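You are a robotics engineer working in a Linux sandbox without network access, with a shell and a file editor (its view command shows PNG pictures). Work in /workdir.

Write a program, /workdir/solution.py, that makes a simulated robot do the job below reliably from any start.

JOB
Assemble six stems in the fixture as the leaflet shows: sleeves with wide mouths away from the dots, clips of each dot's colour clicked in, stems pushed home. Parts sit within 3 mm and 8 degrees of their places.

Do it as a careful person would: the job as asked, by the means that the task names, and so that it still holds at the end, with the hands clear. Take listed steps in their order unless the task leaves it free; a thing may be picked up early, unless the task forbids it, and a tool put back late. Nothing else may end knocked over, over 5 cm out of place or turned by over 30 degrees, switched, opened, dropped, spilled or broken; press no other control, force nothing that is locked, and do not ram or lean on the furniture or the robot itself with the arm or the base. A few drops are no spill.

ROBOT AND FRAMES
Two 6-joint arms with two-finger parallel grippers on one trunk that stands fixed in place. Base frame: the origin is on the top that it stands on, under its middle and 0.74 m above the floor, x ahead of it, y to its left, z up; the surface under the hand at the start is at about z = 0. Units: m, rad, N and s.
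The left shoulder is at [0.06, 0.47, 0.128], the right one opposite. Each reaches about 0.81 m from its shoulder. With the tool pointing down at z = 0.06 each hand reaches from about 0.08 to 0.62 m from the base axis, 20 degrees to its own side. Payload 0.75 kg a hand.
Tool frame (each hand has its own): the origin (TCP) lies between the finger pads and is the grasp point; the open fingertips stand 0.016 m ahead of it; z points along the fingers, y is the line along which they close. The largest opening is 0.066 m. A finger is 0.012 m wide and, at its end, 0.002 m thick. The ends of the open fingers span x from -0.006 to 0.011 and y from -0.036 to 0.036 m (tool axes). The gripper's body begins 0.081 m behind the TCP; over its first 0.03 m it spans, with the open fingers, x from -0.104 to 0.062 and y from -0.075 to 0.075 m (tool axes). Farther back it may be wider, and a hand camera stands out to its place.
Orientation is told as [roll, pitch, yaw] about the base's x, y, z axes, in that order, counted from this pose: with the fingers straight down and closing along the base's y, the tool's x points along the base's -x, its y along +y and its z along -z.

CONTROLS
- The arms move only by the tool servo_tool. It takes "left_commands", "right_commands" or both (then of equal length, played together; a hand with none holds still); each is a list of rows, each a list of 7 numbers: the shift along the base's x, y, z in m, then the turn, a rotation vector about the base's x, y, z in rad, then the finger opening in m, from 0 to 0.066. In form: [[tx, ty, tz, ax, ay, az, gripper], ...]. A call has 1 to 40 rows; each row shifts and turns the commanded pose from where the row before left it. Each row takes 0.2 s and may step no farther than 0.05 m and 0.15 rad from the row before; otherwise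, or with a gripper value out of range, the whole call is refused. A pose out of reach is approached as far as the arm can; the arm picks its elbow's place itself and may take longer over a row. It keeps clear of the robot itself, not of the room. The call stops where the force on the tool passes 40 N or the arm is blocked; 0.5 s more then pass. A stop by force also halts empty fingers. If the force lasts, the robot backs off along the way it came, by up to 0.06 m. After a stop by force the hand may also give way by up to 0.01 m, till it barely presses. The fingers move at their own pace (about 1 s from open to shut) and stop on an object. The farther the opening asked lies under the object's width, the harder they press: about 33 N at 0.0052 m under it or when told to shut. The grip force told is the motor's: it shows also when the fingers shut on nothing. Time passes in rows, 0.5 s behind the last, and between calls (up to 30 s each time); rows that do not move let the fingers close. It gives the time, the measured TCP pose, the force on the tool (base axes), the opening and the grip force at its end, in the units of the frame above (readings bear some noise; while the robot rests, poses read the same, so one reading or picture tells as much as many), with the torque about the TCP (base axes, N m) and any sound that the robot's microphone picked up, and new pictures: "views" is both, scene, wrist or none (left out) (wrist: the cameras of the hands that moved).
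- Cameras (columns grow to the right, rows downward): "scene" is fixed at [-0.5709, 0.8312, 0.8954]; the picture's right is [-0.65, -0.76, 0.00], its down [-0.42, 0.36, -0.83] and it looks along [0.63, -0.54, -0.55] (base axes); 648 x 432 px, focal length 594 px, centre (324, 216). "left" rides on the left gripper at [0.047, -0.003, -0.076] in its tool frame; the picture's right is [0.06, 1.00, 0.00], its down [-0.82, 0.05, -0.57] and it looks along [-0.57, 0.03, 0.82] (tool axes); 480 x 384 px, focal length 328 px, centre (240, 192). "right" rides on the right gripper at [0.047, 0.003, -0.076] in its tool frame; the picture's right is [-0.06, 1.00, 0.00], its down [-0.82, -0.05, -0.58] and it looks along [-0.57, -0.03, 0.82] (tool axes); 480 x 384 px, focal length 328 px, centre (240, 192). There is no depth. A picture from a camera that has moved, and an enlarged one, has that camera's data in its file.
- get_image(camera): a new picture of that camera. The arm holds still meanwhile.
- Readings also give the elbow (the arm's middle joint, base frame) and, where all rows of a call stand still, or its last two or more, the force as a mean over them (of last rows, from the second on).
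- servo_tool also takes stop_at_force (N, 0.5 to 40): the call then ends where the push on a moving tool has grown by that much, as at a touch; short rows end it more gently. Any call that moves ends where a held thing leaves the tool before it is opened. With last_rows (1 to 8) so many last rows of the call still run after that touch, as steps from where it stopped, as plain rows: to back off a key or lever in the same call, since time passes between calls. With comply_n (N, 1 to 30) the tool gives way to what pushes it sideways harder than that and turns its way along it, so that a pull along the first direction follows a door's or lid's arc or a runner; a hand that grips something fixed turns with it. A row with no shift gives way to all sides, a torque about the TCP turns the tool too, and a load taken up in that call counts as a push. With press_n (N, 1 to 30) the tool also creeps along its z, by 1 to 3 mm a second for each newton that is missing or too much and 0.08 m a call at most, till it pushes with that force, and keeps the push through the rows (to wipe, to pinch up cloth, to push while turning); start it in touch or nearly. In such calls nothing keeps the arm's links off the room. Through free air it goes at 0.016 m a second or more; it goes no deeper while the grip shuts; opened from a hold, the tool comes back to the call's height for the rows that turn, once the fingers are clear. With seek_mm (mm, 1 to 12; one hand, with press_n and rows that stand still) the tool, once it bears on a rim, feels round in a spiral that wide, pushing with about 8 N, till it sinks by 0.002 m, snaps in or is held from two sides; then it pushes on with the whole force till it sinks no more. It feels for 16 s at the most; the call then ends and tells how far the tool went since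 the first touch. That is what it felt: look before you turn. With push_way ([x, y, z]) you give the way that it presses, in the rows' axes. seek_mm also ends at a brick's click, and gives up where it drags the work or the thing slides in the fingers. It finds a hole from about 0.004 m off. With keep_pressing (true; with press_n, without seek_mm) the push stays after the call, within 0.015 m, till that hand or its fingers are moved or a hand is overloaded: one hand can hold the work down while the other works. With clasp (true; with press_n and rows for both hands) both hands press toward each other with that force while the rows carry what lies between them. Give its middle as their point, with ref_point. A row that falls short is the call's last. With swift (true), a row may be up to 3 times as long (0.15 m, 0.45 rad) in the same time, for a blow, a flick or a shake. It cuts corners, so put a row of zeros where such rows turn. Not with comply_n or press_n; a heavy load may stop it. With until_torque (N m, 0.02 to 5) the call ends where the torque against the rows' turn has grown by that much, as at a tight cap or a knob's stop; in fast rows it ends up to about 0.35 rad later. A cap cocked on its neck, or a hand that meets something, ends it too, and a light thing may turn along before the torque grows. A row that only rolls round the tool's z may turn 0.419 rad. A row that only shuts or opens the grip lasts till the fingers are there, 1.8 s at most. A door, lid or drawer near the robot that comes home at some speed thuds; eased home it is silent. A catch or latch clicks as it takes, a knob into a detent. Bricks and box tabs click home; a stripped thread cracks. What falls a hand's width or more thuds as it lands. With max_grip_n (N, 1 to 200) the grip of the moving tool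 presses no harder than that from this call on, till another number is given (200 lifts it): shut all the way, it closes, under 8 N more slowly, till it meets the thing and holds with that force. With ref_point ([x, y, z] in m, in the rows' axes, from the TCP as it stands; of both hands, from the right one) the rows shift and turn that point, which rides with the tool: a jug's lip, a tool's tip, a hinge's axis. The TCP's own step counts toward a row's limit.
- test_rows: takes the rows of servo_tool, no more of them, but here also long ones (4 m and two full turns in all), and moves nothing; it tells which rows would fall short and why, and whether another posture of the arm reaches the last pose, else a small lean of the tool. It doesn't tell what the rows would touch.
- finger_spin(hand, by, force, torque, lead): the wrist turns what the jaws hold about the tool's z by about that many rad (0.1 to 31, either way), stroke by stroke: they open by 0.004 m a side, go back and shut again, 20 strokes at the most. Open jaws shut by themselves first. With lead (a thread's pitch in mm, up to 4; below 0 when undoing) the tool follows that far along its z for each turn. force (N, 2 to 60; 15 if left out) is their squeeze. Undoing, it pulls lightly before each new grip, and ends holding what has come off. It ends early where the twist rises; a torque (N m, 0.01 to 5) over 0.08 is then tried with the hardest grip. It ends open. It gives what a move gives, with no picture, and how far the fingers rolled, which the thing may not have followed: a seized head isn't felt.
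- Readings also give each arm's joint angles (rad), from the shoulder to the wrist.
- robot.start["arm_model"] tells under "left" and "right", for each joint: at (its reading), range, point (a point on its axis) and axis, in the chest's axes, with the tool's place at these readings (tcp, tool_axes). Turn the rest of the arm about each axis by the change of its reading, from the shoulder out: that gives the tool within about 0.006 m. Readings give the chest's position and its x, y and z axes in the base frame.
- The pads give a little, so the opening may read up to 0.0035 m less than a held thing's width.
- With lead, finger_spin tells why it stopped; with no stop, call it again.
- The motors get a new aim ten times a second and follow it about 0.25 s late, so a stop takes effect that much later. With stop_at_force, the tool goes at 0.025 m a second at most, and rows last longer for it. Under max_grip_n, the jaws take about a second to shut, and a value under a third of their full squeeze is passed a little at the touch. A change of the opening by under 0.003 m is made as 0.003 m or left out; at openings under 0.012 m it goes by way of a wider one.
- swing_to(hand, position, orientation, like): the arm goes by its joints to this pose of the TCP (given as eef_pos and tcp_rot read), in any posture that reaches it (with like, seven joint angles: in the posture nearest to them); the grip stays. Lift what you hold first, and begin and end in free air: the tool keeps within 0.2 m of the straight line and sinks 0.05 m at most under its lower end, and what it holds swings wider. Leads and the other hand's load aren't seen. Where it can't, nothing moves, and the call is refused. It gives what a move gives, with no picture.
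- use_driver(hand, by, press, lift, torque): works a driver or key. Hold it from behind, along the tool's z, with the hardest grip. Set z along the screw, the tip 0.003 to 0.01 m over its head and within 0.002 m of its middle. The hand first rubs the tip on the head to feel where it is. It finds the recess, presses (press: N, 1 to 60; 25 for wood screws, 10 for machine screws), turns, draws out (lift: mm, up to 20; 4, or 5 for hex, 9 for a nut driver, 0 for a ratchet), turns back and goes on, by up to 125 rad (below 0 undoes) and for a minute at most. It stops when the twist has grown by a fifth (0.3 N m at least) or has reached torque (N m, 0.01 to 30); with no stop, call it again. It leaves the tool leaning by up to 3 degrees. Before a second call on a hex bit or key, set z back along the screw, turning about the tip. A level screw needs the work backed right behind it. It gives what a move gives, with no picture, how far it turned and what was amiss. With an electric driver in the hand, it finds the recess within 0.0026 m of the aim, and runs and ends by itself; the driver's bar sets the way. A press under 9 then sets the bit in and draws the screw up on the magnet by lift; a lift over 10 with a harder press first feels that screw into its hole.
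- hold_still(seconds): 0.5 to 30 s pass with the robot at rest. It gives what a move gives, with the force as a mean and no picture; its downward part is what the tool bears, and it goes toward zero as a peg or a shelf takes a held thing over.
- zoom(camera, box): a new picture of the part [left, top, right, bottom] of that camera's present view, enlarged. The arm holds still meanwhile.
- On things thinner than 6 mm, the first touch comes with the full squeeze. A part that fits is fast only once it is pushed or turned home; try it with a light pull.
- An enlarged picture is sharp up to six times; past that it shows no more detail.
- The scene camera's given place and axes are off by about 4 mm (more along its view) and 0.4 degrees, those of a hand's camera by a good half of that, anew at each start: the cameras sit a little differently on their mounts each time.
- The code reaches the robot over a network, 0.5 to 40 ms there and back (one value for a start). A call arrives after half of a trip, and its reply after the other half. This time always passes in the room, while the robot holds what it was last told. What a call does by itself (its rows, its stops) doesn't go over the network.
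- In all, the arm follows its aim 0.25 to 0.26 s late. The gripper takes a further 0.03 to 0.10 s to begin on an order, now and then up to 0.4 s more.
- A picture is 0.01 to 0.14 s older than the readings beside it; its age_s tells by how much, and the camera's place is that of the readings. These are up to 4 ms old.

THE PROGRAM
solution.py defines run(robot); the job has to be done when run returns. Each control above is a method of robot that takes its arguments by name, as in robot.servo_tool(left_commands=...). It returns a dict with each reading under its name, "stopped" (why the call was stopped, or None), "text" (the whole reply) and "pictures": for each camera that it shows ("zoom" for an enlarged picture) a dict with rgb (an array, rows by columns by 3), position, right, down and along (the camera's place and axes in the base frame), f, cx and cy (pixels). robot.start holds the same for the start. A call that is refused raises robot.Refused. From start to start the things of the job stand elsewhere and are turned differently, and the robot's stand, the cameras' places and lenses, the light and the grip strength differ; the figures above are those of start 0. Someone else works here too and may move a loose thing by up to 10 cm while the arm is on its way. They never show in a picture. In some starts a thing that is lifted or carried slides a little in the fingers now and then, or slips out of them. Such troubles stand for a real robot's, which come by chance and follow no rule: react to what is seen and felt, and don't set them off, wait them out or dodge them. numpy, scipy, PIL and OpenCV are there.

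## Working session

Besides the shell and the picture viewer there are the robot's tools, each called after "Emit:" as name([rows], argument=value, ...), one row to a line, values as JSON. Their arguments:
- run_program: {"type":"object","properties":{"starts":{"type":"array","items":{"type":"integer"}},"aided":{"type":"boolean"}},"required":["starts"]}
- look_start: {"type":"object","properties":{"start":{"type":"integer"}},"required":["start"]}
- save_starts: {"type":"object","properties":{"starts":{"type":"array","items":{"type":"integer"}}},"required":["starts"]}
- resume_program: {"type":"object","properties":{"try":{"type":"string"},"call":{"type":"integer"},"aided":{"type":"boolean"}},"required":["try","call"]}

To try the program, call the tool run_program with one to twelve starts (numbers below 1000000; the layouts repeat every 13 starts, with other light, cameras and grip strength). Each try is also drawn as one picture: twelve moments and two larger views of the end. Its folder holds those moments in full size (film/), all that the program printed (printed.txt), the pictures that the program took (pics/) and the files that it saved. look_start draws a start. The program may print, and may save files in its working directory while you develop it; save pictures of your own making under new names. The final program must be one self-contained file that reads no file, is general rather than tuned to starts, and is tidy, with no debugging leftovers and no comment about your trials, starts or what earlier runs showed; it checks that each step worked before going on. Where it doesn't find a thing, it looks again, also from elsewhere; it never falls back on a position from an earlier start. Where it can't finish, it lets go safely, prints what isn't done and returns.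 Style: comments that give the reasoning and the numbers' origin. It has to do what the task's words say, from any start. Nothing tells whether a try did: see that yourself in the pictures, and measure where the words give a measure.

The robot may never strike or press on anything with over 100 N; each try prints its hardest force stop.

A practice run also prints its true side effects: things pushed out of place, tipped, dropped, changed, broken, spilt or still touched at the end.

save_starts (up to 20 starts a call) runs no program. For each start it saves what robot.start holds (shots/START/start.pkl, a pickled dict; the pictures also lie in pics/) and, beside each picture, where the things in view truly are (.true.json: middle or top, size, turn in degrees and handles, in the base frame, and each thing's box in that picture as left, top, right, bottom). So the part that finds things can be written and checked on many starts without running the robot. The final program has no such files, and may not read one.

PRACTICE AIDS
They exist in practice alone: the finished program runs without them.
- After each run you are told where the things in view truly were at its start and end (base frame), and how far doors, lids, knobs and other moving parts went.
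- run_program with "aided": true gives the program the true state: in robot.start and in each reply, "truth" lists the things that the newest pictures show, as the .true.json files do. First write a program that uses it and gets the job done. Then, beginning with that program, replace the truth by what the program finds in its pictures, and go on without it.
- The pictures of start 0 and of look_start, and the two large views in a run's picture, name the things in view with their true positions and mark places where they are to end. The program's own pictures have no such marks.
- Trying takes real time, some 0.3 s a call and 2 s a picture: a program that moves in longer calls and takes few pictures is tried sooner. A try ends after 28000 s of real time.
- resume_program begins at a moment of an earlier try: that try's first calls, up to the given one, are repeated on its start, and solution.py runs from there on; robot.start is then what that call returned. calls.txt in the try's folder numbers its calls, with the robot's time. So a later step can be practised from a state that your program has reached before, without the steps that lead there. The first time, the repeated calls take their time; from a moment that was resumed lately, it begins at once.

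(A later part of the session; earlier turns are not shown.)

```bash
cd /workdir; cat dev/p6_job.py | head -420
```

```text
# ----------------------------------------------------------------------------- the job

UP = np.array([0, 0, 1.0])
EXACT = np.zeros(6)
HOME = 32.7         # a stem's middle along its sleeve when its collar meets the wide mouth
BORE_PLAY = 2.5     # the bore is this much wider than the stem all round, so the stem lies low
CLIP_SEAT = 12.2    # a clip's middle over the sleeve's axis once it has clicked in,
CLIP_PROUD = 1.2    # and how much higher it lies on the catches before that
TILT = 6 * DEG      # lifts a sleeve's narrow end 10 mm over its wide one, clear of the posts
TRIES = 12          # at each step
SEARCHES = 8        # of the whole table, in all


def read_dots(picture, fixture):
    """By bay, the colours of the dots that show if the fixture has this pose in the camera."""
    disc = np.array([(x, y, 0) for x in (-4, 0, 4) for y in (-4, 0, 4)])
    return {number: colour for number, colour in product(range(6), CLIPS)
            if picture.share(colour, apply(fixture, disc + (bay_x(number), DOT_Y, PLATE))) > 0.85}


def fork_upright(picture, stem):
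    """Whether both prongs' ends show, and the slot between them, for this pose in the camera."""
    ends = [picture.share("orange", apply(stem, [(-106.8, side * y, z) for y in (4.3, 5.1, 5.9) for z in (-3, -1.5, 0)]))
            for side in (-1, 1)]
    slot = picture.share("orange", apply(stem, [(-108, y, z) for y in (-1, 0, 1) for z in (-4.5, -3.5)]))
    return min(ends) - slot > 0.25


def centred(picture, camera, rod):
    """A rod's pose slid along it just so far that a whole stem overhangs no end that is in sight."""
    def bare(x):
        across = apply(inv(camera) @ rod, [(x, y, 0) for y in (-3, 0, 3)])
        return picture.share("table", across) + picture.share("grey", across) > 0.9

    beyond = np.array([x for x in range(-175, 176, 5) if bare(x)])
    return rod @ shift(min(range(-70, 71, 10), key=lambda x: np.sum(np.abs(beyond - x) < 105) + abs(x) / 10))


class Bay:
    def __init__(self, number):
        self.number, self.x = number, bay_x(number)
        # The sleeve's narrow end, and with it the clip's roller, points to the dot.
        self.seat = shift(self.x, 0, SEAT) @ turn(z=-90 * DEG)
        self.colour = None
        self.sleeve = self.clip = self.stem = None      # the poses of the parts that are in it
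        self.clicked = self.home = self.checked = False
        self.suspect, self.alarms = False, 0            # whether its sleeve may have been knocked, and how often it seemed so
        self.rolls, self.rolling = 0, None              # how often its stem has been rolled, and which way

    @property
    def pocket(self):
        """Where a clip lies before it is pressed in."""
        return self.sleeve @ shift(POCKET, 0, CLIP_SEAT + CLIP_PROUD)

    def contents(self):
        parts = (SLEEVE, self.sleeve), (CLIPS.get(self.colour), self.clip), (STEM, self.stem)
        return [(kind.shape, place) for kind, place in parts if place is not None]

    def explains(self, place):
        """Whether a sleeve seen at this pose is just the one in this bay, taken to be higher."""
        ends = apply(inv(self.seat) @ place, [(-25, 0, 0), (25, 0, 0)])
        return self.sleeve is not None and (np.abs(ends[:, :2]) < (60, 10)).all()

    def lacks(self):
        """The steps that are still to do here."""
        steps = {"sleeve": self.sleeve is not None, "first check": self.sleeve is not None and not self.suspect,
                 "clip": self.clicked, "stem": self.home, "last check": self.checked}
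        return [step for step, done in steps.items() if not done]


class Job:
    def __init__(self, robot):
        self.arms = [Arm(robot, "right"), Arm(robot, "left")]
        self.plan = Planner(self.arms)
        self.bays = [Bay(number) for number in range(6)]
        self.busy = self.arms[0]            # the one arm that is not parked
        self.holds = {}                     # by a kind's name, the grasps that will fit the next one
        self.searches = 0

    # ---- getting about

    def park(self, arm):
        arm.opening = 66.0
        self.move(arm, arm.base @ hand_pose(400, np.sign(arm.pivots[0, 1]) * 430, 200))

    def move(self, arm, goal):
        """Up, across and down."""
        for hand in self.plan.route(arm, goal):
            error = gap(arm.hand, hand)
            if norm(error[:3]) > 8 or norm(error[3:]) > 3 * DEG:
                arm.go(hand)

    def travel(self, arm, goal):
        if self.busy is not arm:
            self.park(self.busy)
        self.busy = arm
        self.move(arm, goal)

    def view(self, arm, point, distance, **options):
        """A picture of this point, or None if this arm can't get one."""
        hand = self.plan.viewpoint(arm, np.array(point, float), distance, **options)
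        if hand is None:
            return None
        arm.opening = 66.0
        try:
            self.travel(arm, hand)
        except (Mishap, arm.robot.Refused):
            return None
        return arm.picture()

    def blockers(self, arm, x=0.0, reach=1.5 * PITCH, but=None):
        """The load, and the parts in the bays within reach of x, but for the one at that pose."""
        things = [(shape, place) for bay in self.bays if abs(bay.x - x) < reach
                  for shape, place in bay.contents() if place is not but]
        return things + ([(arm.load.kind.shape, arm.hand @ arm.held)] if arm.load else [])

    def see_fixture(self, arm, picture):
        return arm.locate(picture, FIXTURE, [np.eye(4)], EXACT, self.blockers(arm, reach=np.inf)) is not None

    def see_fitted(self, arm, picture, kind, guesses, loose, but):
        blockers = self.blockers(arm, guesses[0][0, 3], but=but) + [(FIXTURE, np.eye(4))]
        return arm.locate(picture, kind.shape, guesses, loose, blockers)

    def resee_sleeve(self, arm, picture, bay, loose):
        place = self.see_fitted(arm, picture, SLEEVE, [bay.sleeve], loose, bay.sleeve)
        if place is not None:
            bay.sleeve = place
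        return place is not None

    def confirm_sleeve(self, arm, picture, bay):
        """The same from close by, where a sleeve can't fail to show unless it has been knocked.
        After two alarms, though, the pictures are taken to be at fault."""
        if not self.resee_sleeve(arm, picture, bay, spread(0.5, 0.5, 0.3, 1, 0.3, 0.3)) and bay.alarms < 2:
            bay.suspect, bay.alarms = True, bay.alarms + 1
            raise Mishap("the sleeve does not show where it was")

    # ---- finding things

    def spots(self, arm):
        """Points that, seen from 380 mm, cover this arm's half of the table."""
        side = np.sign(arm.pivots[0, 1])
        return [apply(arm.base, (x, side * y, 0))
                for x, y in ((310, 200), (530, 260), (530, 440), (290, 420), (70, 250), (110, 70))]

    def fixture_at(self, arm, picture, patch):
        """The pose of the fixture that shows as this patch, or None. Its edges fit nearly as well
        the other way round, which the dots rule out, or one bay off, so that is tried too."""
        def merit(sighting):
            return sighting.merit * (len(read_dots(picture, sighting.in_camera)) >= 3)

        best = max((arm.sight(picture, FIXTURE, level(patch, 0) @ turn(z=end), spread(10, 10, 0, 0, 0, 5))
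                    for end in (0, np.pi)), key=merit)
        best = max((arm.sight(picture, FIXTURE, level(best.pose) @ shift(x), spread(5, 5, 0, 0, 0, 1))
                    for x in (-PITCH, 0, PITCH)), key=merit)
        return level(best.pose) if best.score > 0.5 and merit(best) else None

    def find_fixture(self):
        """The arm that finds the fixture, and its pose. Both arms have to reach it, so begin between them."""
        for arm in self.arms:
            for point in [(330, 0, 0), (270, 0, 0), (390, 0, 0)] + self.spots(arm):
                picture = self.view(arm, point, 380)
                for patch in picture.patches(arm.camera, "grey", 295, 165, PLATE)[:2] if picture else []:
                    place = self.fixture_at(arm, picture, patch)
                    if place is not None:
                        return arm, place
        raise Mishap("the fixture is nowhere to be seen")

    def calibrate(self, arm):
        """Show the filter the fixture from several sides, and read the dots meanwhile."""
        facing, seen = -np.sign(arm.pivots[0, 1]), 0
        for x, distance, yaw in ((0, 330, 90), (-40, 250, 30), (40, 210, 75), (-80, 220, -15)):
            picture = self.view(arm, (x, -facing * 30, BEAM), distance, yaws=facing * (yaw + np.array([0, 15])))
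            if picture and self.see_fixture(arm, picture):
                seen += 1
                for number, colour in read_dots(picture, inv(arm.camera)).items():
                    self.bays[number].colour = colour
        if seen < 2:
            raise Mishap(f"the {arm.side} camera does not make out the fixture")

    def find_leaflet(self, arm):
        """It stands right behind the fixture, and the wall 40 mm behind its top. Until it is
        found, all of that strip counts as taken."""
        picture = self.view(arm, (230, 0, 60), 480, yaws=(-30, -15, 0, 15, 30))
        place = picture and arm.locate(picture, LEAFLET, [shift(175)], spread(8, 25, 0.5, 0.2, 0.5, 3))
        if place is not None:
            self.plan.room[0] = (place @ turn(y=30 * DEG), (0, -210, 0), (250, 210, 304))

    def identify(self, arm, picture, part, loose, habit=1.05):
        """The best sighting of a part near its pose, any way round and in any rest; on the rail
        it can only be upright. Where two fit about equally, it is taken to be upright, and by
        the factor `habit` to lie as it was believed to."""
        nestled = part.floor is None and part.shape is not ROD
        blockers = self.blockers(arm, part.pose[0, 3]) + [(FIXTURE, np.eye(4))] if nestled else []
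        rests = part.kind.rests[:1] if part.floor == RAIL else part.kind.rests
        sightings = [(arm.sight(picture, part.shape, part.ground @ turn(z=end * DEG), loose, blockers, rest),
                      (1.1 if rest is rests[0] else 1) * (habit if rest is part.rest and not end else 1))
                     for rest in rests for end in range(0, 360, 90 if part.small else 180)]
        return max(sightings, key=lambda pair: pair[0].merit * pair[1])[0]

    def see_rack(self, arm, picture, point):
        """The rack's pose, if it shows clearly under this point. It is light and may get shoved."""
        for patch in picture.patches(arm.camera, "wood", 230, 50, BOARD):
            if (np.abs(apply(inv(patch), point)[:2]) < (140, 45)).all():
                # A patch's heading comes in steps of 11 degrees, more than one fit can bridge.
                rack = max((arm.sight(picture, RACK, level(patch, 0) @ turn(z=yaw * DEG), spread(15, 4, 0, 0, 0, 2))
                            for yaw in (-4, 0, 4)), key=lambda sighting: sighting.merit)
                clear = rack.score > 0.7 and rack.whole > 0.5
                if clear or not self.plan.rack:     # a rough idea of an obstacle is better than none
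                    self.plan.rack = [(rack.pose, *box) for box in RACK.boxes]
                if clear:
                    return rack.pose
        return None

    def clip_at(self, arm, picture, kind, patch):
        """The clip that shows as this patch. Its size tells little of its height, so it lies
        where the line of sight meets the rail, the board, the fixture's plate or the table."""
        rail, board, plate, table = (Part(kind, arm.lifted(patch, floor), floor) for floor in (RAIL, BOARD, PLATE, 0))
        if clearance(level(plate.pose, 0)[None, :3, 3], self.plan.bench[:1]) < 0:
            return plate
        ring = [(15 * np.cos(a), 15 * np.sin(a), -3) for a in np.arange(16) * np.pi / 8]
        wood = picture.share("wood", apply(inv(arm.camera) @ rail.pose, ring))
        rack = self.see_rack(arm, picture, rail.pose[:3, 3]) if wood else None
        if rack is None:
            return rail if wood > 0.5 else table
        return next((part for part, outline in ((rail, (115, 5.5)), (board, (116, 26)))
                     if (np.abs((inv(rack) @ part.pose)[:2, 3]) < outline).all()), table)

    def part_at(self, arm, picture, kind, patch):
        """The part that shows as this patch, or None if there can't be one."""
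        plan, part = self.plan, Part(kind, patch, 0)
        if kind is STEM and clearance(apply(part.pose, kind.shape.core), plan.bench[:1]).min() < 0:
            return Part(kind, arm.lifted(patch, BEAM))      # it leans on the fixture, or lies across it
        if part.small:
            part = self.clip_at(arm, picture, kind, patch)
        middle = level(part.pose, 5)[None, :3, 3]
        # All that can lie flat on the fixture is a clip beside the cradles, and a dot is none.
        dots = [(shift(bay.x, DOT_Y), (-10, -10, 0), (10, 10, PLATE))
                for bay in self.bays if bay.colour in (None, kind.shape.colour)]
        barred = plan.bench[1:2] + dots if part.floor == PLATE else plan.bench[:1]
        if min(plan.distances(arm, middle, False), clearance(middle, barred)) < 0:
            return None
        if kind is SLEEVE and clearance(apply(level(part.pose, 5), kind.shape.core), plan.bench[:1]).min() < 0:
            return Part(kind, arm.lifted(patch, PLATE / 2))     # one end is on the plate
        return part

    def scan(self, arm, picture, kinds):
        """Add the parts of these kinds that lie about in this picture to the list."""
        plan = self.plan
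        for bay in self.bays:
            if bay.stem is not None:
                picture.cover(apply(inv(arm.camera) @ bay.stem, [(-112, -9, 0), (112, -9, 0), (112, 9, 0), (-112, 9, 0)]))
        for kind in kinds:
            for patch in picture.patches(arm.camera, kind.shape.colour, kind.length, kind.width, kind.rests[0][2, 3])[:8]:
                part = self.part_at(arm, picture, kind, patch)
                if part is None:
                    continue
                best = self.identify(arm, arm.picture(part.pose[:3, 3]) if part.small else picture, part,
                                     spread(2 + kind.length / 30, 3, 0.3, 0.5, 0.3, 1 + 200 / kind.length))
                found = Part(kind, best.pose, part.floor, best.score * best.whole)
                same = [other for other in plan.loose if other.kind is kind and
                        (np.abs(apply(inv(other.frame), found.pose[:3, 3])[:2]) < (kind.length * 0.7 + 8, 20)).all()]
                if best.score > ENOUGH and best.whole > 0.6 and all(other.score < found.score for other in same):
                    plan.loose = [other for other in plan.loose if other not in same] + [found]

    def survey(self, arm):
        for point in self.spots(arm):
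            picture = self.view(arm, point, 380)
            if picture:
                self.scan(arm, picture, [SLEEVE, STEM, *CLIPS.values()])

    def look_for(self, arm, kind, point):
        picture = self.view(arm, point, 300)
        if picture:
            self.scan(arm, picture, [kind])

    def find_lost(self, arm, kind, *places):
        """Look for a part that has left the fingers at one of these poses. Unless it turns up on
        the table, it may have come to rest on the fixture below."""
        known, sightings = len(self.plan.loose), []
        for place in places:
            self.look_for(arm, kind, place[:3, 3] * (1, 1, 0))
            if len(self.plan.loose) > known:
                return
        for place in places:
            picture = self.by_fixture(kind, place) and self.view(arm, level(place, SEAT)[:3, 3], 220)
            for guess in self.perches(arm, picture, kind, place) if picture and self.see_fixture(arm, picture) else []:
                # The first fit begins too far off to tell which side is up.
                for loose in (spread(10, 10, 4, 10, 6, 8), spread(4, 2, 3, 12, 4, 3)):
                    sightings.append(self.identify(arm, picture, Part(kind, guess), loose))
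                    guess = sightings[-1].pose
        sightings = [sighting for sighting in sightings if sighting.score > ENOUGH
                     and not (kind is SLEEVE and any(bay.explains(sighting.pose) for bay in self.bays))]
        if sightings:
            self.plan.loose.append(Part(kind, max(sightings, key=lambda sighting: sighting.merit).pose))

    def by_fixture(self, kind, place):
        return clearance(level(place, 0)[None, :3, 3], self.plan.bench[:1])[0] < kind.length / 2

    def perches(self, arm, picture, kind, place):
        """How a part may lie on the fixture below this pose: at any of its levels. A sleeve may also
        roll into the groove between two others, or lean from the posts or the plate down to the table."""
        guesses = [level(place, z) @ kind.rests[0] for z in (PLATE, BEAM, POSTS, SEAT + SLEEVE_AXIS)]
        if kind is SLEEVE:
            guesses.append(shift(round(place[0, 3] / PITCH) * PITCH, place[1, 3], SEAT + 14.5) @ turn(z=90 * DEG))
            guesses += [level(place, 20) @ shift(30 * end) @ kind.rests[0] @ turn(y=22 * end * DEG) for end in (-1, 1)]
            # Both are grey, so its patch shows only where the fixture's is left out.
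            corners = [corner for _, low, high in self.plan.bench[:2] for corner in product(*zip(low, high))]
            patches = picture.without(apply(inv(arm.camera), corners)).patches(arm.camera, "grey", kind.length, kind.width, 20)
            guesses += [patch for patch in patches if abs(patch[0, 3]) < 150 and self.by_fixture(kind, patch)]
        return guesses

    def search(self, kind):
        """Look the table over again until a part of this kind turns up, each time from
        other viewpoints."""
        self.searches += 1
        if self.searches > SEARCHES:
            raise Mishap(f"no {kind.name} is to be found")
        offset, distance = ((0, 340), (70, 270), (-70, 270))[self.searches % 3]
        for arm in sorted(self.arms, key=lambda arm: arm is not self.busy):
            for point in self.spots(arm) + [np.array([0, DOT_Y, PLATE])]:
                picture = self.view(arm, point + (offset, offset / 2, 0), distance)
                if picture:
                    self.scan(arm, picture, [kind])
                if any(part.kind is kind for part in self.plan.loose):
                    return

    def prepare(self):
        for arm in self.arms:
            self.park(arm)
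        for arm in self.arms:
            if not (arm.find_mount() or self.view(arm, self.spots(arm)[0], 300) and arm.find_mount()):
                raise Mishap(f"the {arm.side} camera does not make out its fingers")
        first, fixture = self.find_fixture()
        self.plan.bench = [(np.eye(4), (-150, -100, -20), (150, 68, PLATE - 0.5)),
                           (np.eye(4), (-141, -58, 0), (141, 58, POSTS + 2))]
        self.plan.room = [(shift(165) @ turn(y=30 * DEG), (0, -260, 0), (250, 260, 304)),
                          (shift(365), (0, -2000, 0), (500, 2000, 2000))]
        for arm in self.arms:
            arm.anchor(inv(fixture), spread(25, 25, 0, 0, 0, 4) if arm is first else spread(4, 4, 0, 0, 0, 1))
        for arm in sorted(self.arms, key=lambda arm: arm is not first):
            arm.base = first.base
            self.calibrate(arm)
            if arm is first:
                self.find_leaflet(arm)
            self.survey(arm)
        if not all(bay.colour for bay in self.bays):
            raise Mishap("the colours of the dots can't be read")

    # ---- taking a part

    def choose(self, kind):
        """A part of this kind, and the grasp and arm to fit it with, or else to move it. First
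        come those that are perched or have tumbled, or lie close to the fixture, which is the
        more in the way the fuller it gets; then the awkward ones, since the near bays leave more choice."""
        plan, holds, options = self.plan, self.holds[kind.name], []
        for part in [part for part in plan.loose if part.kind is kind]:
            grasp, arm = plan.useful_grasp(part, holds, 8)
            close = abs(part.pose[1, 3]) < 170
            urgency = 200 * (part.floor is None) + 100 * (not part.upright) + 50 * part.handled + 30 * close
            options.append((urgency + (grasp.cost if arm else -1), part, grasp, arm))
        for _, part, grasp, arm in sorted(options, key=lambda option: -option[0]):
            if arm is None:
                # There are few places that both arms reach, so the one that can fit it had better move it.
                spares = makeshifts(kind) + lug_grasps(part)
                grasp, arm = plan.grasp(part, {arm: [spare._replace(cost=spare.cost + 6 * (not holds[arm])) for spare in spares]
                                               for arm in self.arms})
            if arm:
                return part, grasp, arm
            plan.loose.remove(part)
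        return None

    def pick(self, part, grasp, arm):
        """One try at taking a part. It is looked at twice on the way down, as it may have been moved."""
        planned, rest, arm.opening = part.frame, part.rest, 66.0
        self.travel(arm, self.plan.above(arm, planned @ grasp.hand))
        # How far it may be off in height, roll and pitch. A clip's size tells little of its
        # height, a stem's outline little of its roll.
        perched = {"sleeve": (2, 8, 4), "stem": (15, 0.5, 10)}.get(part.kind.name, (0.3, 8, 8))
        tilts = perched if part.floor is None else (0.3, 0.5, 0.3)
        for first in (True, False):
            picture = arm.picture(part.pose[:3, 3] if part.small else None)
            if first:
                # Among the fixture's many edges a wrong way round fits more easily by chance. And
                # two viewpoints that disagree must not send the hand to and fro for ever.
                habit = (2 if part.floor is None else 1.05) + 0.2 * part.looks
                part.looks += 1
                place = arm.believe(self.identify(arm, picture, part, spread(7, 7, *tilts, 4 + 4 * part.small), habit))
            else:
                lie = inv(part.frame) @ part.pose
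                place = arm.believe(arm.sight(picture, part.shape, part.frame, spread(2, 2, *tilts, 2), (), lie))
            if place is None:
                self.plan.loose.remove(part)
                arm.bad_poses.append(arm.hand)
                return self.find_lost(arm, part.kind, part.pose)
            part.put(centred(picture, arm.camera, place) if part.shape is ROD and first else place)
            if (part.rest is not rest or not near(part.frame, planned, spread(15, 15, 15, 8, 8, 8))
                    or self.plan.cost(arm, [part.frame @ grasp.hand]) == np.inf):
                return None         # to be planned anew
            if first:
                arm.go(part.frame @ grasp.hand @ shift(z=-30))
        self.close_on(part, grasp, arm)

    def close_on(self, part, grasp, arm):
        kind, hand = part.kind, part.frame @ grasp.hand
        part.score = 0          # it may get shoved now, so any later sighting of it is better
        arm.opening = grasp.opening
        for back in (16, 9):
            if not arm.resting:
                arm.go(hand @ shift(z=-back), 8)
        # A thin rod's picture tells little about its height, so the table is felt for instead.
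        # A perched one is taken up to 5 mm deeper than it seems to need.
        if not arm.settle(hand @ shift(z=-9), (3, 6) if kind is STEM else (1.5, 3)):
            raise Mishap(f"something is in the way to the {kind.name}")
        if kind is STEM:
            arm.feel(hand[:3, 2], 12 if part.floor is None else 20)
            if part.floor == 0:
                part.pose = shift(z=apply(arm.hand, fingers(grasp.opening))[:, 2].min() - 0.3) @ part.pose
        else:
```

```bash
cd /workdir; cat dev/p6_job.py | sed -n 420,840p
```

```text
        else:
            arm.go(hand, 8)
            arm.settle(hand, (1.5, 1.2))
            # A slanting finger may meet the table early; that will do for a thick part.
            if arm.hand[2, 3] - hand[2, 3] > kind.width / 4:
                raise Mishap(f"the fingers don't get down beside the {kind.name}")
        # A clip weighs next to nothing. Should it slip under the full squeeze, it would shoot off the table.
        arm.grip(0, 8 if part.small else 200)
        if not (kind.fits(arm.width) if grasp.square else arm.holding):
            arm.grip(grasp.opening)
            raise Mishap(f"the fingers did not close on the {kind.name}")
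        self.plan.loose.remove(part)
        arm.take(part, pinched(inv(arm.hand) @ part.pose), grasp)
        if part.shape is ROD and abs(part.pose[2, 0]) > np.sin(4 * DEG):
            # Its upper end may be in a sleeve's mouth, though by 30 mm at most on such a slant.
            hand = shift(*level(part.pose)[:3, 0] * -45 * np.sign(part.pose[2, 0])) @ arm.hand
            arm.go(hand, 8)
        arm.go(shift(z=16) @ arm.hand, 15)
        arm.go(self.plan.above(arm, hand), 25)

    def put_down(self, arm, holds):
        """Lay the load where it can be taken with one of these holds, if any are given."""
        part = self.plan.handy_spot(arm, holds)
        if part is None:
            raise Mishap(f"there is no room to put the {arm.load.kind.name} down")
        hand = part.pose @ inv(arm.held)
        self.travel(arm, self.plan.above(arm, hand))
        arm.go(hand @ shift(z=-20), 25)
        arm.check_grip()
        for z, pace in ((8.5, 8), (3.5, 4)):
            if not arm.resting:
                arm.go(shift(z=z) @ hand, pace)
        arm.settle(shift(z=0.5) @ hand, (6, 1), 3)
        # It has to be looked for if it has landed on something, or if its ends were never seen.
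        as_planned = gap(hand, arm.hand)[2] < 5 and arm.load.shape is not ROD
        if as_planned:
            part.handled = True
            self.plan.loose.append(part)
        self.let_go(arm, 30)
        if not as_planned:
            self.look_for(arm, part.kind, part.pose[:3, 3])

    def fetch(self, kind, places):
        """The arm that holds a part of this kind ready for these places; it fetches one unless
        it still does. One that has given trouble twice is put down and taken afresh."""
        self.holds[kind.name] = self.plan.holds(kind, places)
        for _ in range(16):
            arm = self.busy
            if arm.load and arm.load.kind is kind and arm.grasp.square and arm.troubles < 2:
                return arm
            if arm.load:
                self.put_down(arm, self.holds[arm.load.kind.name])
            choice = self.choose(kind)
            if choice:
                self.pick(*choice)
            else:
                self.search(kind)
        raise Mishap(f"no {kind.name} can be taken")

    def see_load(self, arm, picture, loose):
        arm.check_grip()
        kind, arm.held = arm.load.kind, pinched(arm.held)
        if not kind.fits(arm.width):
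            arm.grasp = arm.grasp._replace(square=False)
            raise Mishap(f"the {kind.name} has turned in the fingers")
        # The fingers hide too much of a clip to tell a slide from a chance fit, but it can't be far off.
        held = arm.locate_held(picture, kind.shape, arm.follow_tip(picture) if kind is STEM else arm.held, loose,
                               slides=1 if arm.load.small else 3)
        if held is not None:
            arm.held = held
        elif not arm.load.small:
            raise Mishap(f"the {kind.name} can't be made out between the fingers")

    def bring(self, arm, place, bay, height):
        """Carry the load over its place and take bearings from a row of the bay's posts."""
        arm.check_grip()
        hand = shift(z=height) @ place @ inv(arm.held)
        hands = [arm.aimed(hand, np.array([bay.x, y, POSTS])) for y in (-48, 48)]
        self.travel(arm, self.plan.easiest(arm, sorted(hands, key=lambda other: norm(gap(hand, other))) + [hand]))
        picture = arm.picture()
        if not arm.load.small:
            self.see_load(arm, picture, spread(2, 0.7, 2, 1, 4, 1.5))
        if not self.see_fixture(arm, picture):
            raise Mishap("the fixture can't be made out")
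        return picture

    def let_go(self, arm, rise, opening=None):
        arm.relax()
        arm.grip(opening or arm.grasp.opening)
        arm.load = None
        arm.go(arm.hand @ shift(z=-rise), 15)

    def look_at(self, arm, point, z):
        """Open wide, rise to this height and take a picture of the point."""
        arm.opening = 66.0
        hand = raised(arm.hand, z)
        nearer = shift(*(arm.base[:3, 1] * np.sign(arm.pivots[0, 1]) * 40)) @ hand
        arm.go(self.plan.easiest(arm, [arm.aimed(hand, point), hand, nearer]))
        picture = arm.picture()
        self.see_fixture(arm, picture)
        return picture

    # ---- the sleeves

    def fit_sleeve(self, bay):
        arm = self.fetch(SLEEVE, [bay.seat, bay.seat @ shift(z=26) @ turn(y=-TILT)])
        self.bring(arm, bay.seat @ turn(y=-TILT), bay, 50)
        self.seat_sleeve(arm, bay.seat)
        # It goes on record before the fingers open, lest a mishap on the way out leave the bay seeming empty.
        bay.sleeve, bay.suspect = bay.seat, True
        self.plan.bench.append((bay.seat, (-56, -20, -40), (56, 20, 19)))       # with room for its clip
        self.let_go(arm, 30)
        self.check_sleeve(arm, self.look_at(arm, bay.seat[:3, 3] + 20 * arm.hand[:3, 0] * (1, 1, 0), CRUISE), bay)

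    def seat_sleeve(self, arm, seat):
        """The cradle leaves 0.7 mm at the ends, less than the arm's scatter. So the wide end goes
        in first, on a slant that brings it up to its stops. Pressed down there, the sleeve levels
        between the pads; were the hand to level it, joints would turn back and make it swerve."""
        def hand_at(x, z):
            return seat @ shift(x, aside, z) @ turn(y=-TILT) @ inv(arm.held)

        def miss():
            return (inv(seat) @ arm.hand @ arm.held)[:3, 3]

        # At the stops the soft arm gives way round its shoulder. The posts leave it 1.4 mm for
        # that: a sleeve that is pressed on to one rolls over. So aim against it, or come again.
        aside = 0.5 * np.sign(arm.pivots[0, 1])
        for _ in range(3):
            for x, z, pace in ((10, 27, 20), (6.5, 18, 8), (3, 11, 4)):
                arm.go(hand_at(x, z), pace)
            arm.go(hand_at(-2.5, 5), 3, touching=True)
            if abs(miss()[1]) < 1.4 and miss()[0] > -3:
                break
            aside -= 0.4 * miss()[1]
        # Once it is nearly down and sinks no more, a harder push could only twist it in the fingers.
        for _ in range(4):
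            height = miss()[2]
            if height < 1:
                break
            arm.lean(-4 * UP - 1.5 * seat[:3, 0])
            if height - 0.4 < miss()[2] < 3:
                break
        # With its wide end on top of the stops, its middle stays 3.5 mm high.
        if miss()[2] > (2.5 if miss()[0] < -2.5 else 4):
            raise Mishap("the sleeve is caught on the posts")

    def check_sleeve(self, arm, picture, bay):
        place = self.see_fitted(arm, picture, SLEEVE, [bay.seat @ turn(x=roll * DEG) for roll in (0, -30, 30)],
                                spread(1.5, 1.5, 1.5, 8, 2, 2), bay.sleeve)
        bay.suspect = False
        if not near(place, bay.seat, spread(2, 2, 2.5, 6, 2.5, 2.5)):
            bay.sleeve, bay.home = None, False
            self.plan.loose.append(Part(SLEEVE, bay.seat if place is None else place))
            raise Mishap("the sleeve does not sit in its cradle")
        bay.sleeve = place

    def hover(self, bay):
        """The left arm, which reaches all the wide mouths, brought over this bay's."""
        self.travel(self.arms[1], level(bay.sleeve, CRUISE) @ hand_pose(-75, pitch=-20 * DEG))
        return self.arms[1]

    def inspect(self, bay):
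        """See whether a sleeve still sits, with no load in the way."""
        if self.busy.load:
            self.put_down(self.busy, self.holds[self.busy.load.kind.name])
        arm = self.hover(bay)
        self.check_sleeve(arm, self.look_at(arm, apply(bay.sleeve, (-30, 0, 0)), CRUISE), bay)

    # ---- the clips

    def fit_clip(self, bay):
        kind = CLIPS[bay.colour]
        arm = self.fetch(kind, [shift(z=z) @ bay.pocket for z in (2, 22)])
        self.resee_sleeve(arm, self.bring(arm, bay.pocket, bay, 34), bay, spread(0.7, 0.7, 0.3, 1.5, 0.3, 0.5))
        arm.sounds, clip = "", bay.pocket
        self.lay_clip(arm, bay)
        # On the pocket's rim a clip lies askew or off its middle; its tilt is hard to see. It
        # has to lie truer to be pressed a second time.
        inside, true = spread(2, 2.2, 3, 15, 16, 7), spread(1.2, 1.5, 3, 15, 16, 5)
        try:
            self.let_go(arm, 14)
            clip = self.see_clip(arm, bay)
            for limits in (inside, true):
                if "snap" in arm.sounds or not near(clip, bay.pocket, limits) or self.press(arm, clip):
                    break
                arm.grip(kind.opening)
                clip = self.see_clip(arm, bay)
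        finally:        # whatever befalls the arm, a clip that has left the fingers has to go on record
            if "snap" in arm.sounds and near(clip, bay.pocket, inside):
                bay.clip, bay.clicked = bay.pocket @ shift(z=-CLIP_PROUD), True
            elif clip is not None:
                self.plan.loose.append(Part(kind, shift(z=1) @ clip))       # as high as the rim would hold it
        if clip is None:
            self.find_lost(arm, kind, bay.pocket)
        if not bay.clicked:
            raise Mishap("the clip has not clicked in")

    def lay_clip(self, arm, bay):
        """The pocket leaves 1 mm all round, and a little more at the roller's open end. The clip
        is set down firmly, lest it drop and hop."""
        for z in (17, 10):
            arm.go(shift(z=z) @ bay.pocket @ inv(arm.held), 15)
        picture = arm.picture()
        self.see_load(arm, picture, spread(0.5, 0.3, 0.8, 1, 2, 1))
        self.confirm_sleeve(arm, picture, bay)
        hand = bay.pocket @ shift(0.4) @ inv(arm.held)
        arm.sink(shift(z=6) @ hand)
        arm.settle(shift(z=5) @ hand, (0.8, 2.5))
        arm.sink(shift(z=-1.5) @ hand, touching=True)

    def see_clip(self, arm, bay):
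        picture = arm.picture()
        self.resee_sleeve(arm, picture, bay, spread(0.7, 0.7, 0.3, 2, 0.3, 0.5))
        guesses = [bay.pocket, bay.pocket @ turn(z=np.pi)]
        return arm.locate(picture, CLIPS[bay.colour].shape, guesses, spread(2, 1.5, 0.5, 6, 6, 6))

    def press(self, arm, clip):
        """Press on the clip with the shut fingertips, 4 N more at a time, until it clicks. In
        the grip it would only slide."""
        hand = arm.hand
        corner = max(((x, 0, 0) for x in (-5, 5)), key=lambda c: -apply(hand, c)[2])
        corner = np.array(corner) * min(1, abs(hand[2, 0]) / 0.1)
        hand = shift(*(apply(clip, (0, 0, CLIP_MIDDLE)) - apply(hand, corner))) @ hand
        arm.grip(0)
        arm.go(shift(z=5) @ hand, 8)
        arm.settle(shift(z=4) @ hand, (1.2, 2.5), 2)
        arm.sink(shift(z=-1) @ hand)
        for _ in range(7):
            if "snap" not in arm.sounds:
                arm.lean(-4 * UP)
        arm.go(shift(z=25) @ arm.hand, 15)
        return "snap" in arm.sounds

    # ---- the stems

    def fit_stem(self, bay):
        if bay.stem is None:
            self.thread(bay)
        right, left = self.arms
        self.push_home(left, bay)
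        while not self.check_stem(left, bay):
            self.roll_stem(right, bay)
            self.push_home(left, bay)
        bay.home = True
        self.plan.bench.append((bay.stem, (-108, -9, -40), (108, 9, 7)))

    def thread(self, bay):
        def stem_at(tip):
            # Aim high: a sleeve that is lifted falls back, one that is pressed is levered out. The
            # mouth takes a tip that is 5.5 mm off, which leaves more room for that than the bore.
            return level(bay.sleeve) @ shift(tip - 108, 0, 2 if tip < -40 else 1)

        arm = self.fetch(STEM, [shift(z=20) @ stem_at(70), stem_at(-90)])
        # The fingers stop 15 mm short of the sleeve's mouth.
        last = min(85, -66 + 108 - inv(arm.held)[0, 3])
        self.bring(arm, stem_at(last), bay, 68)         # high enough to clear the clips even if it droops
        arm.go(shift(z=40) @ stem_at(-95) @ inv(arm.held))
        arm.go(stem_at(-80) @ inv(arm.held), 15)
        for _ in range(3):
            arm.go(stem_at(-68) @ inv(arm.held), 15)
            picture = arm.picture()
            self.see_load(arm, picture, spread(1, 0.5, 0.7, 1, 1, 0.7))
            self.see_fixture(arm, picture)      # first, since the rings of the mouth look alike
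            self.confirm_sleeve(arm, picture, bay)
            if norm(apply(inv(stem_at(-68)) @ arm.hand @ arm.held, (108, 0, 0))[1:]) < 4:
                break
        # Only ever forwards: a joint that turns back makes the hand swerve. The steps are
        # short at the mouth, so that a miss is felt before it pushes hard.
        for tip in np.r_[-60, -53, -46, np.linspace(-38, last, 9)]:
            with suppress(Mishap):      # that shows as lag; lifting the hand now would lift the sleeve too
                arm.go(stem_at(tip) @ inv(arm.held), 8, touching=-50 < tip < -35)
            arm.check_grip()
            lag = -(inv(stem_at(tip)) @ arm.hand @ arm.held)[0, 3]
            if lag > 5 and tip < 50:
                bay.suspect = True
                for back in np.arange(tip - lag - 12, -90, -15):
                    arm.go(stem_at(back) @ inv(arm.held), 8)
                raise Mishap("the stem is stuck")
        bay.stem = arm.hand @ arm.held
        self.let_go(arm, 18)

    def push_home(self, arm, bay):
        """Push the head with the fingers' front edges, which leaves the stem free to follow the
        bore. Leaning back by 20 degrees makes these edges upright."""
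        axis = level(bay.sleeve)
        head = apply(inv(axis) @ bay.stem, (-108, 0, 0))[0]

        def hand_at(x, z=-9):
            return axis @ hand_pose(x, 0, z, 0, -20 * DEG)

        if arm is not self.busy or norm(gap(arm.hand, hand_at(head))[:3]) > 120:
            self.travel(arm, self.plan.above(arm, hand_at(head - 32)))
        arm.opening = 6.0
        arm.go(hand_at(head - 32, 14))
        for x in np.linspace(min(head - 22, -100), -88, max(int((-88 - head) / 15), 0) + 3):
            arm.go(hand_at(x), 8)
        # The edges are 5 mm ahead of the hand's origin. Stop 1 mm short and lean for the rest:
        # an arm that is just ordered further gives way sideways and rolls the sleeve.
        arm.go(hand_at(HOME - 108 - 6), 8, touching=True)
        arm.lean(7 * axis[:3, 0])
        arm.go(hand_at(-100, 0), 10)
        arm.go(hand_at(-100, 25), 15)
        bay.stem = axis @ shift(HOME, 0, -BORE_PLAY)

    def check_stem(self, arm, bay):
        """Make sure that the stem is home in a seated sleeve. False if it needs rolling."""
        picture = self.look_at(arm, apply(bay.sleeve, (-55, 0, 0)), CRUISE)
        self.check_sleeve(arm, picture, bay)
        home = level(bay.sleeve) @ shift(HOME, 0, -BORE_PLAY)
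        place = self.see_fitted(arm, picture, STEM, [home], spread(4, 1, 0.3, 2, 0.2, 1), bay.stem)
        bay.stem = home @ shift(-60) if place is None else place
        # Eight rolls make a whole turn; if none of them has looked right, the pictures are at fault.
        upright = fork_upright(picture, inv(arm.camera) @ bay.stem) or bay.rolls >= 8
        # Rolled, the collar's corner may catch 5 mm short of home.
        if not near(place, home, spread(2 if upright else 7, 2.5, 2.5, 8, 4, 4)):
            bay.home = False
            raise Mishap("the stem is not home")
        return upright

    def roll_stem(self, arm, bay):
        """The eight-sided shaft may lie on any of its flats. Take its free end on a slant and
        set the hand upright: that rolls it by 40 degrees, and it tips over on to the next flat."""
        def hand_at(roll, end, z=-STEM.depth):
            return level(bay.stem) @ turn(x=roll * DEG) @ hand_pose(70, 0, z, end * DEG)

        bay.rolls += 1
        ways = product((-40, 40), (0, 180))
        slant, end = bay.rolling = bay.rolling or min(
            ways, key=lambda way: self.plan.cost(arm, [hand_at(roll, way[1], 30) for roll in (way[0], 0)]))
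        arm.opening = 66.0
        self.travel(arm, self.plan.above(arm, hand_at(slant, end, 30)))
        self.see_fixture(arm, arm.picture())
        arm.opening = STEM.opening
        arm.go(hand_at(slant, end, 12), 15)
        arm.go(hand_at(slant, end), 8)
        arm.settle(hand_at(slant, end), (1.2, 2))
        arm.grip(0)
        try:
            arm.go(shift(z=-2) @ hand_at(0, end), 8)        # a little low, since the lower finger has lifted it
        finally:
            self.let_go(arm, 30, STEM.opening)

    # ---- the whole

    def look_over(self, bay):
        bay.home = bay.checked = self.check_stem(self.hover(bay), bay)

    def recover(self):
        """Get the hand into free air, and see where a lost part has got to."""
        arm, lost = self.busy, None
        if arm.load and not arm.holding:
            # The hand stops late: the part may lie anywhere along the last 160 mm of its way.
            back = -gap(arm.origin, arm.hand)[:3] * (1, 1, 0)
            trail = [shift(*back * d / (norm(back) + 1)) @ arm.hand @ arm.held for d in (0, 55, 110, 165) if d < norm(back) + 25]
            lost, arm.load = (arm.load.kind, *trail), None
        arm.troubles += 1
        arm.bad_poses.append(arm.hand)
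        with suppress(Mishap):
            arm.go(self.plan.way_out(arm), 20)
        if lost:
            self.find_lost(arm, *lost)
        for part in list(self.plan.loose):
            # A clip that has been fumbled may lie at another level than it was thought to.
            if part.small and part.floor is not None and not part.score and not arm.load:
                self.look_for(arm, part.kind, part.pose[:3, 3])

    def attempt(self, goal, bay):
        """Do this step in this bay, and before it any earlier one that has come undone."""
        steps = {"sleeve": self.fit_sleeve, "first check": self.inspect,
                 "clip": self.fit_clip, "stem": self.fit_stem, "last check": self.look_over}
        mishap = None
        for _ in range(TRIES):
            try:
                if mishap:
                    self.recover()
                while goal in bay.lacks():
                    step = bay.lacks()[0]
                    for other in self.bays:
                        other.checked &= step == "last check"
                    steps[step](bay)
                return
            except Exception as error:      # a refused call or a singular fit is a mishap like any other
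                mishap = error
                print(f"Bay {bay.number + 1}: {mishap}.")
                if self.searches > SEARCHES:
                    break
        raise Mishap(f"bay {bay.number + 1} can't be finished")

    def withdraw(self):
        """Lay down what is still in the fingers, and get clear of the work."""
        for _ in range(3):
            with suppress(Exception):
                if self.busy.load:
                    self.recover()
                if self.busy.load:
                    self.put_down(self.busy, None)
                return self.park(self.busy)

    def run(self):
        """The leaflet's order: the nearest bay whole, then five sleeves, five clips, five stems."""
        first, *others = self.bays
        try:
            self.prepare()
            for bays in ([first], others):
                for goal, bay in product(("first check", "clip", "stem"), bays):
                    self.attempt(goal, bay)
            # Work in one bay may disturb another, so all are looked over, and again after a repair.
            for bay in self.bays[::-1] * 3:
                self.attempt("last check", bay)
        except Exception as error:
            print(f"Giving up: {error}.")
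        self.withdraw()
        missing = [f"bay {bay.number + 1} ({', '.join(bay.lacks())})" for bay in self.bays if bay.lacks()]
        print(f"Not done: {', '.join(missing)}." if missing else "All six stems are assembled.")


def run(robot):
    Job(robot).run()
```

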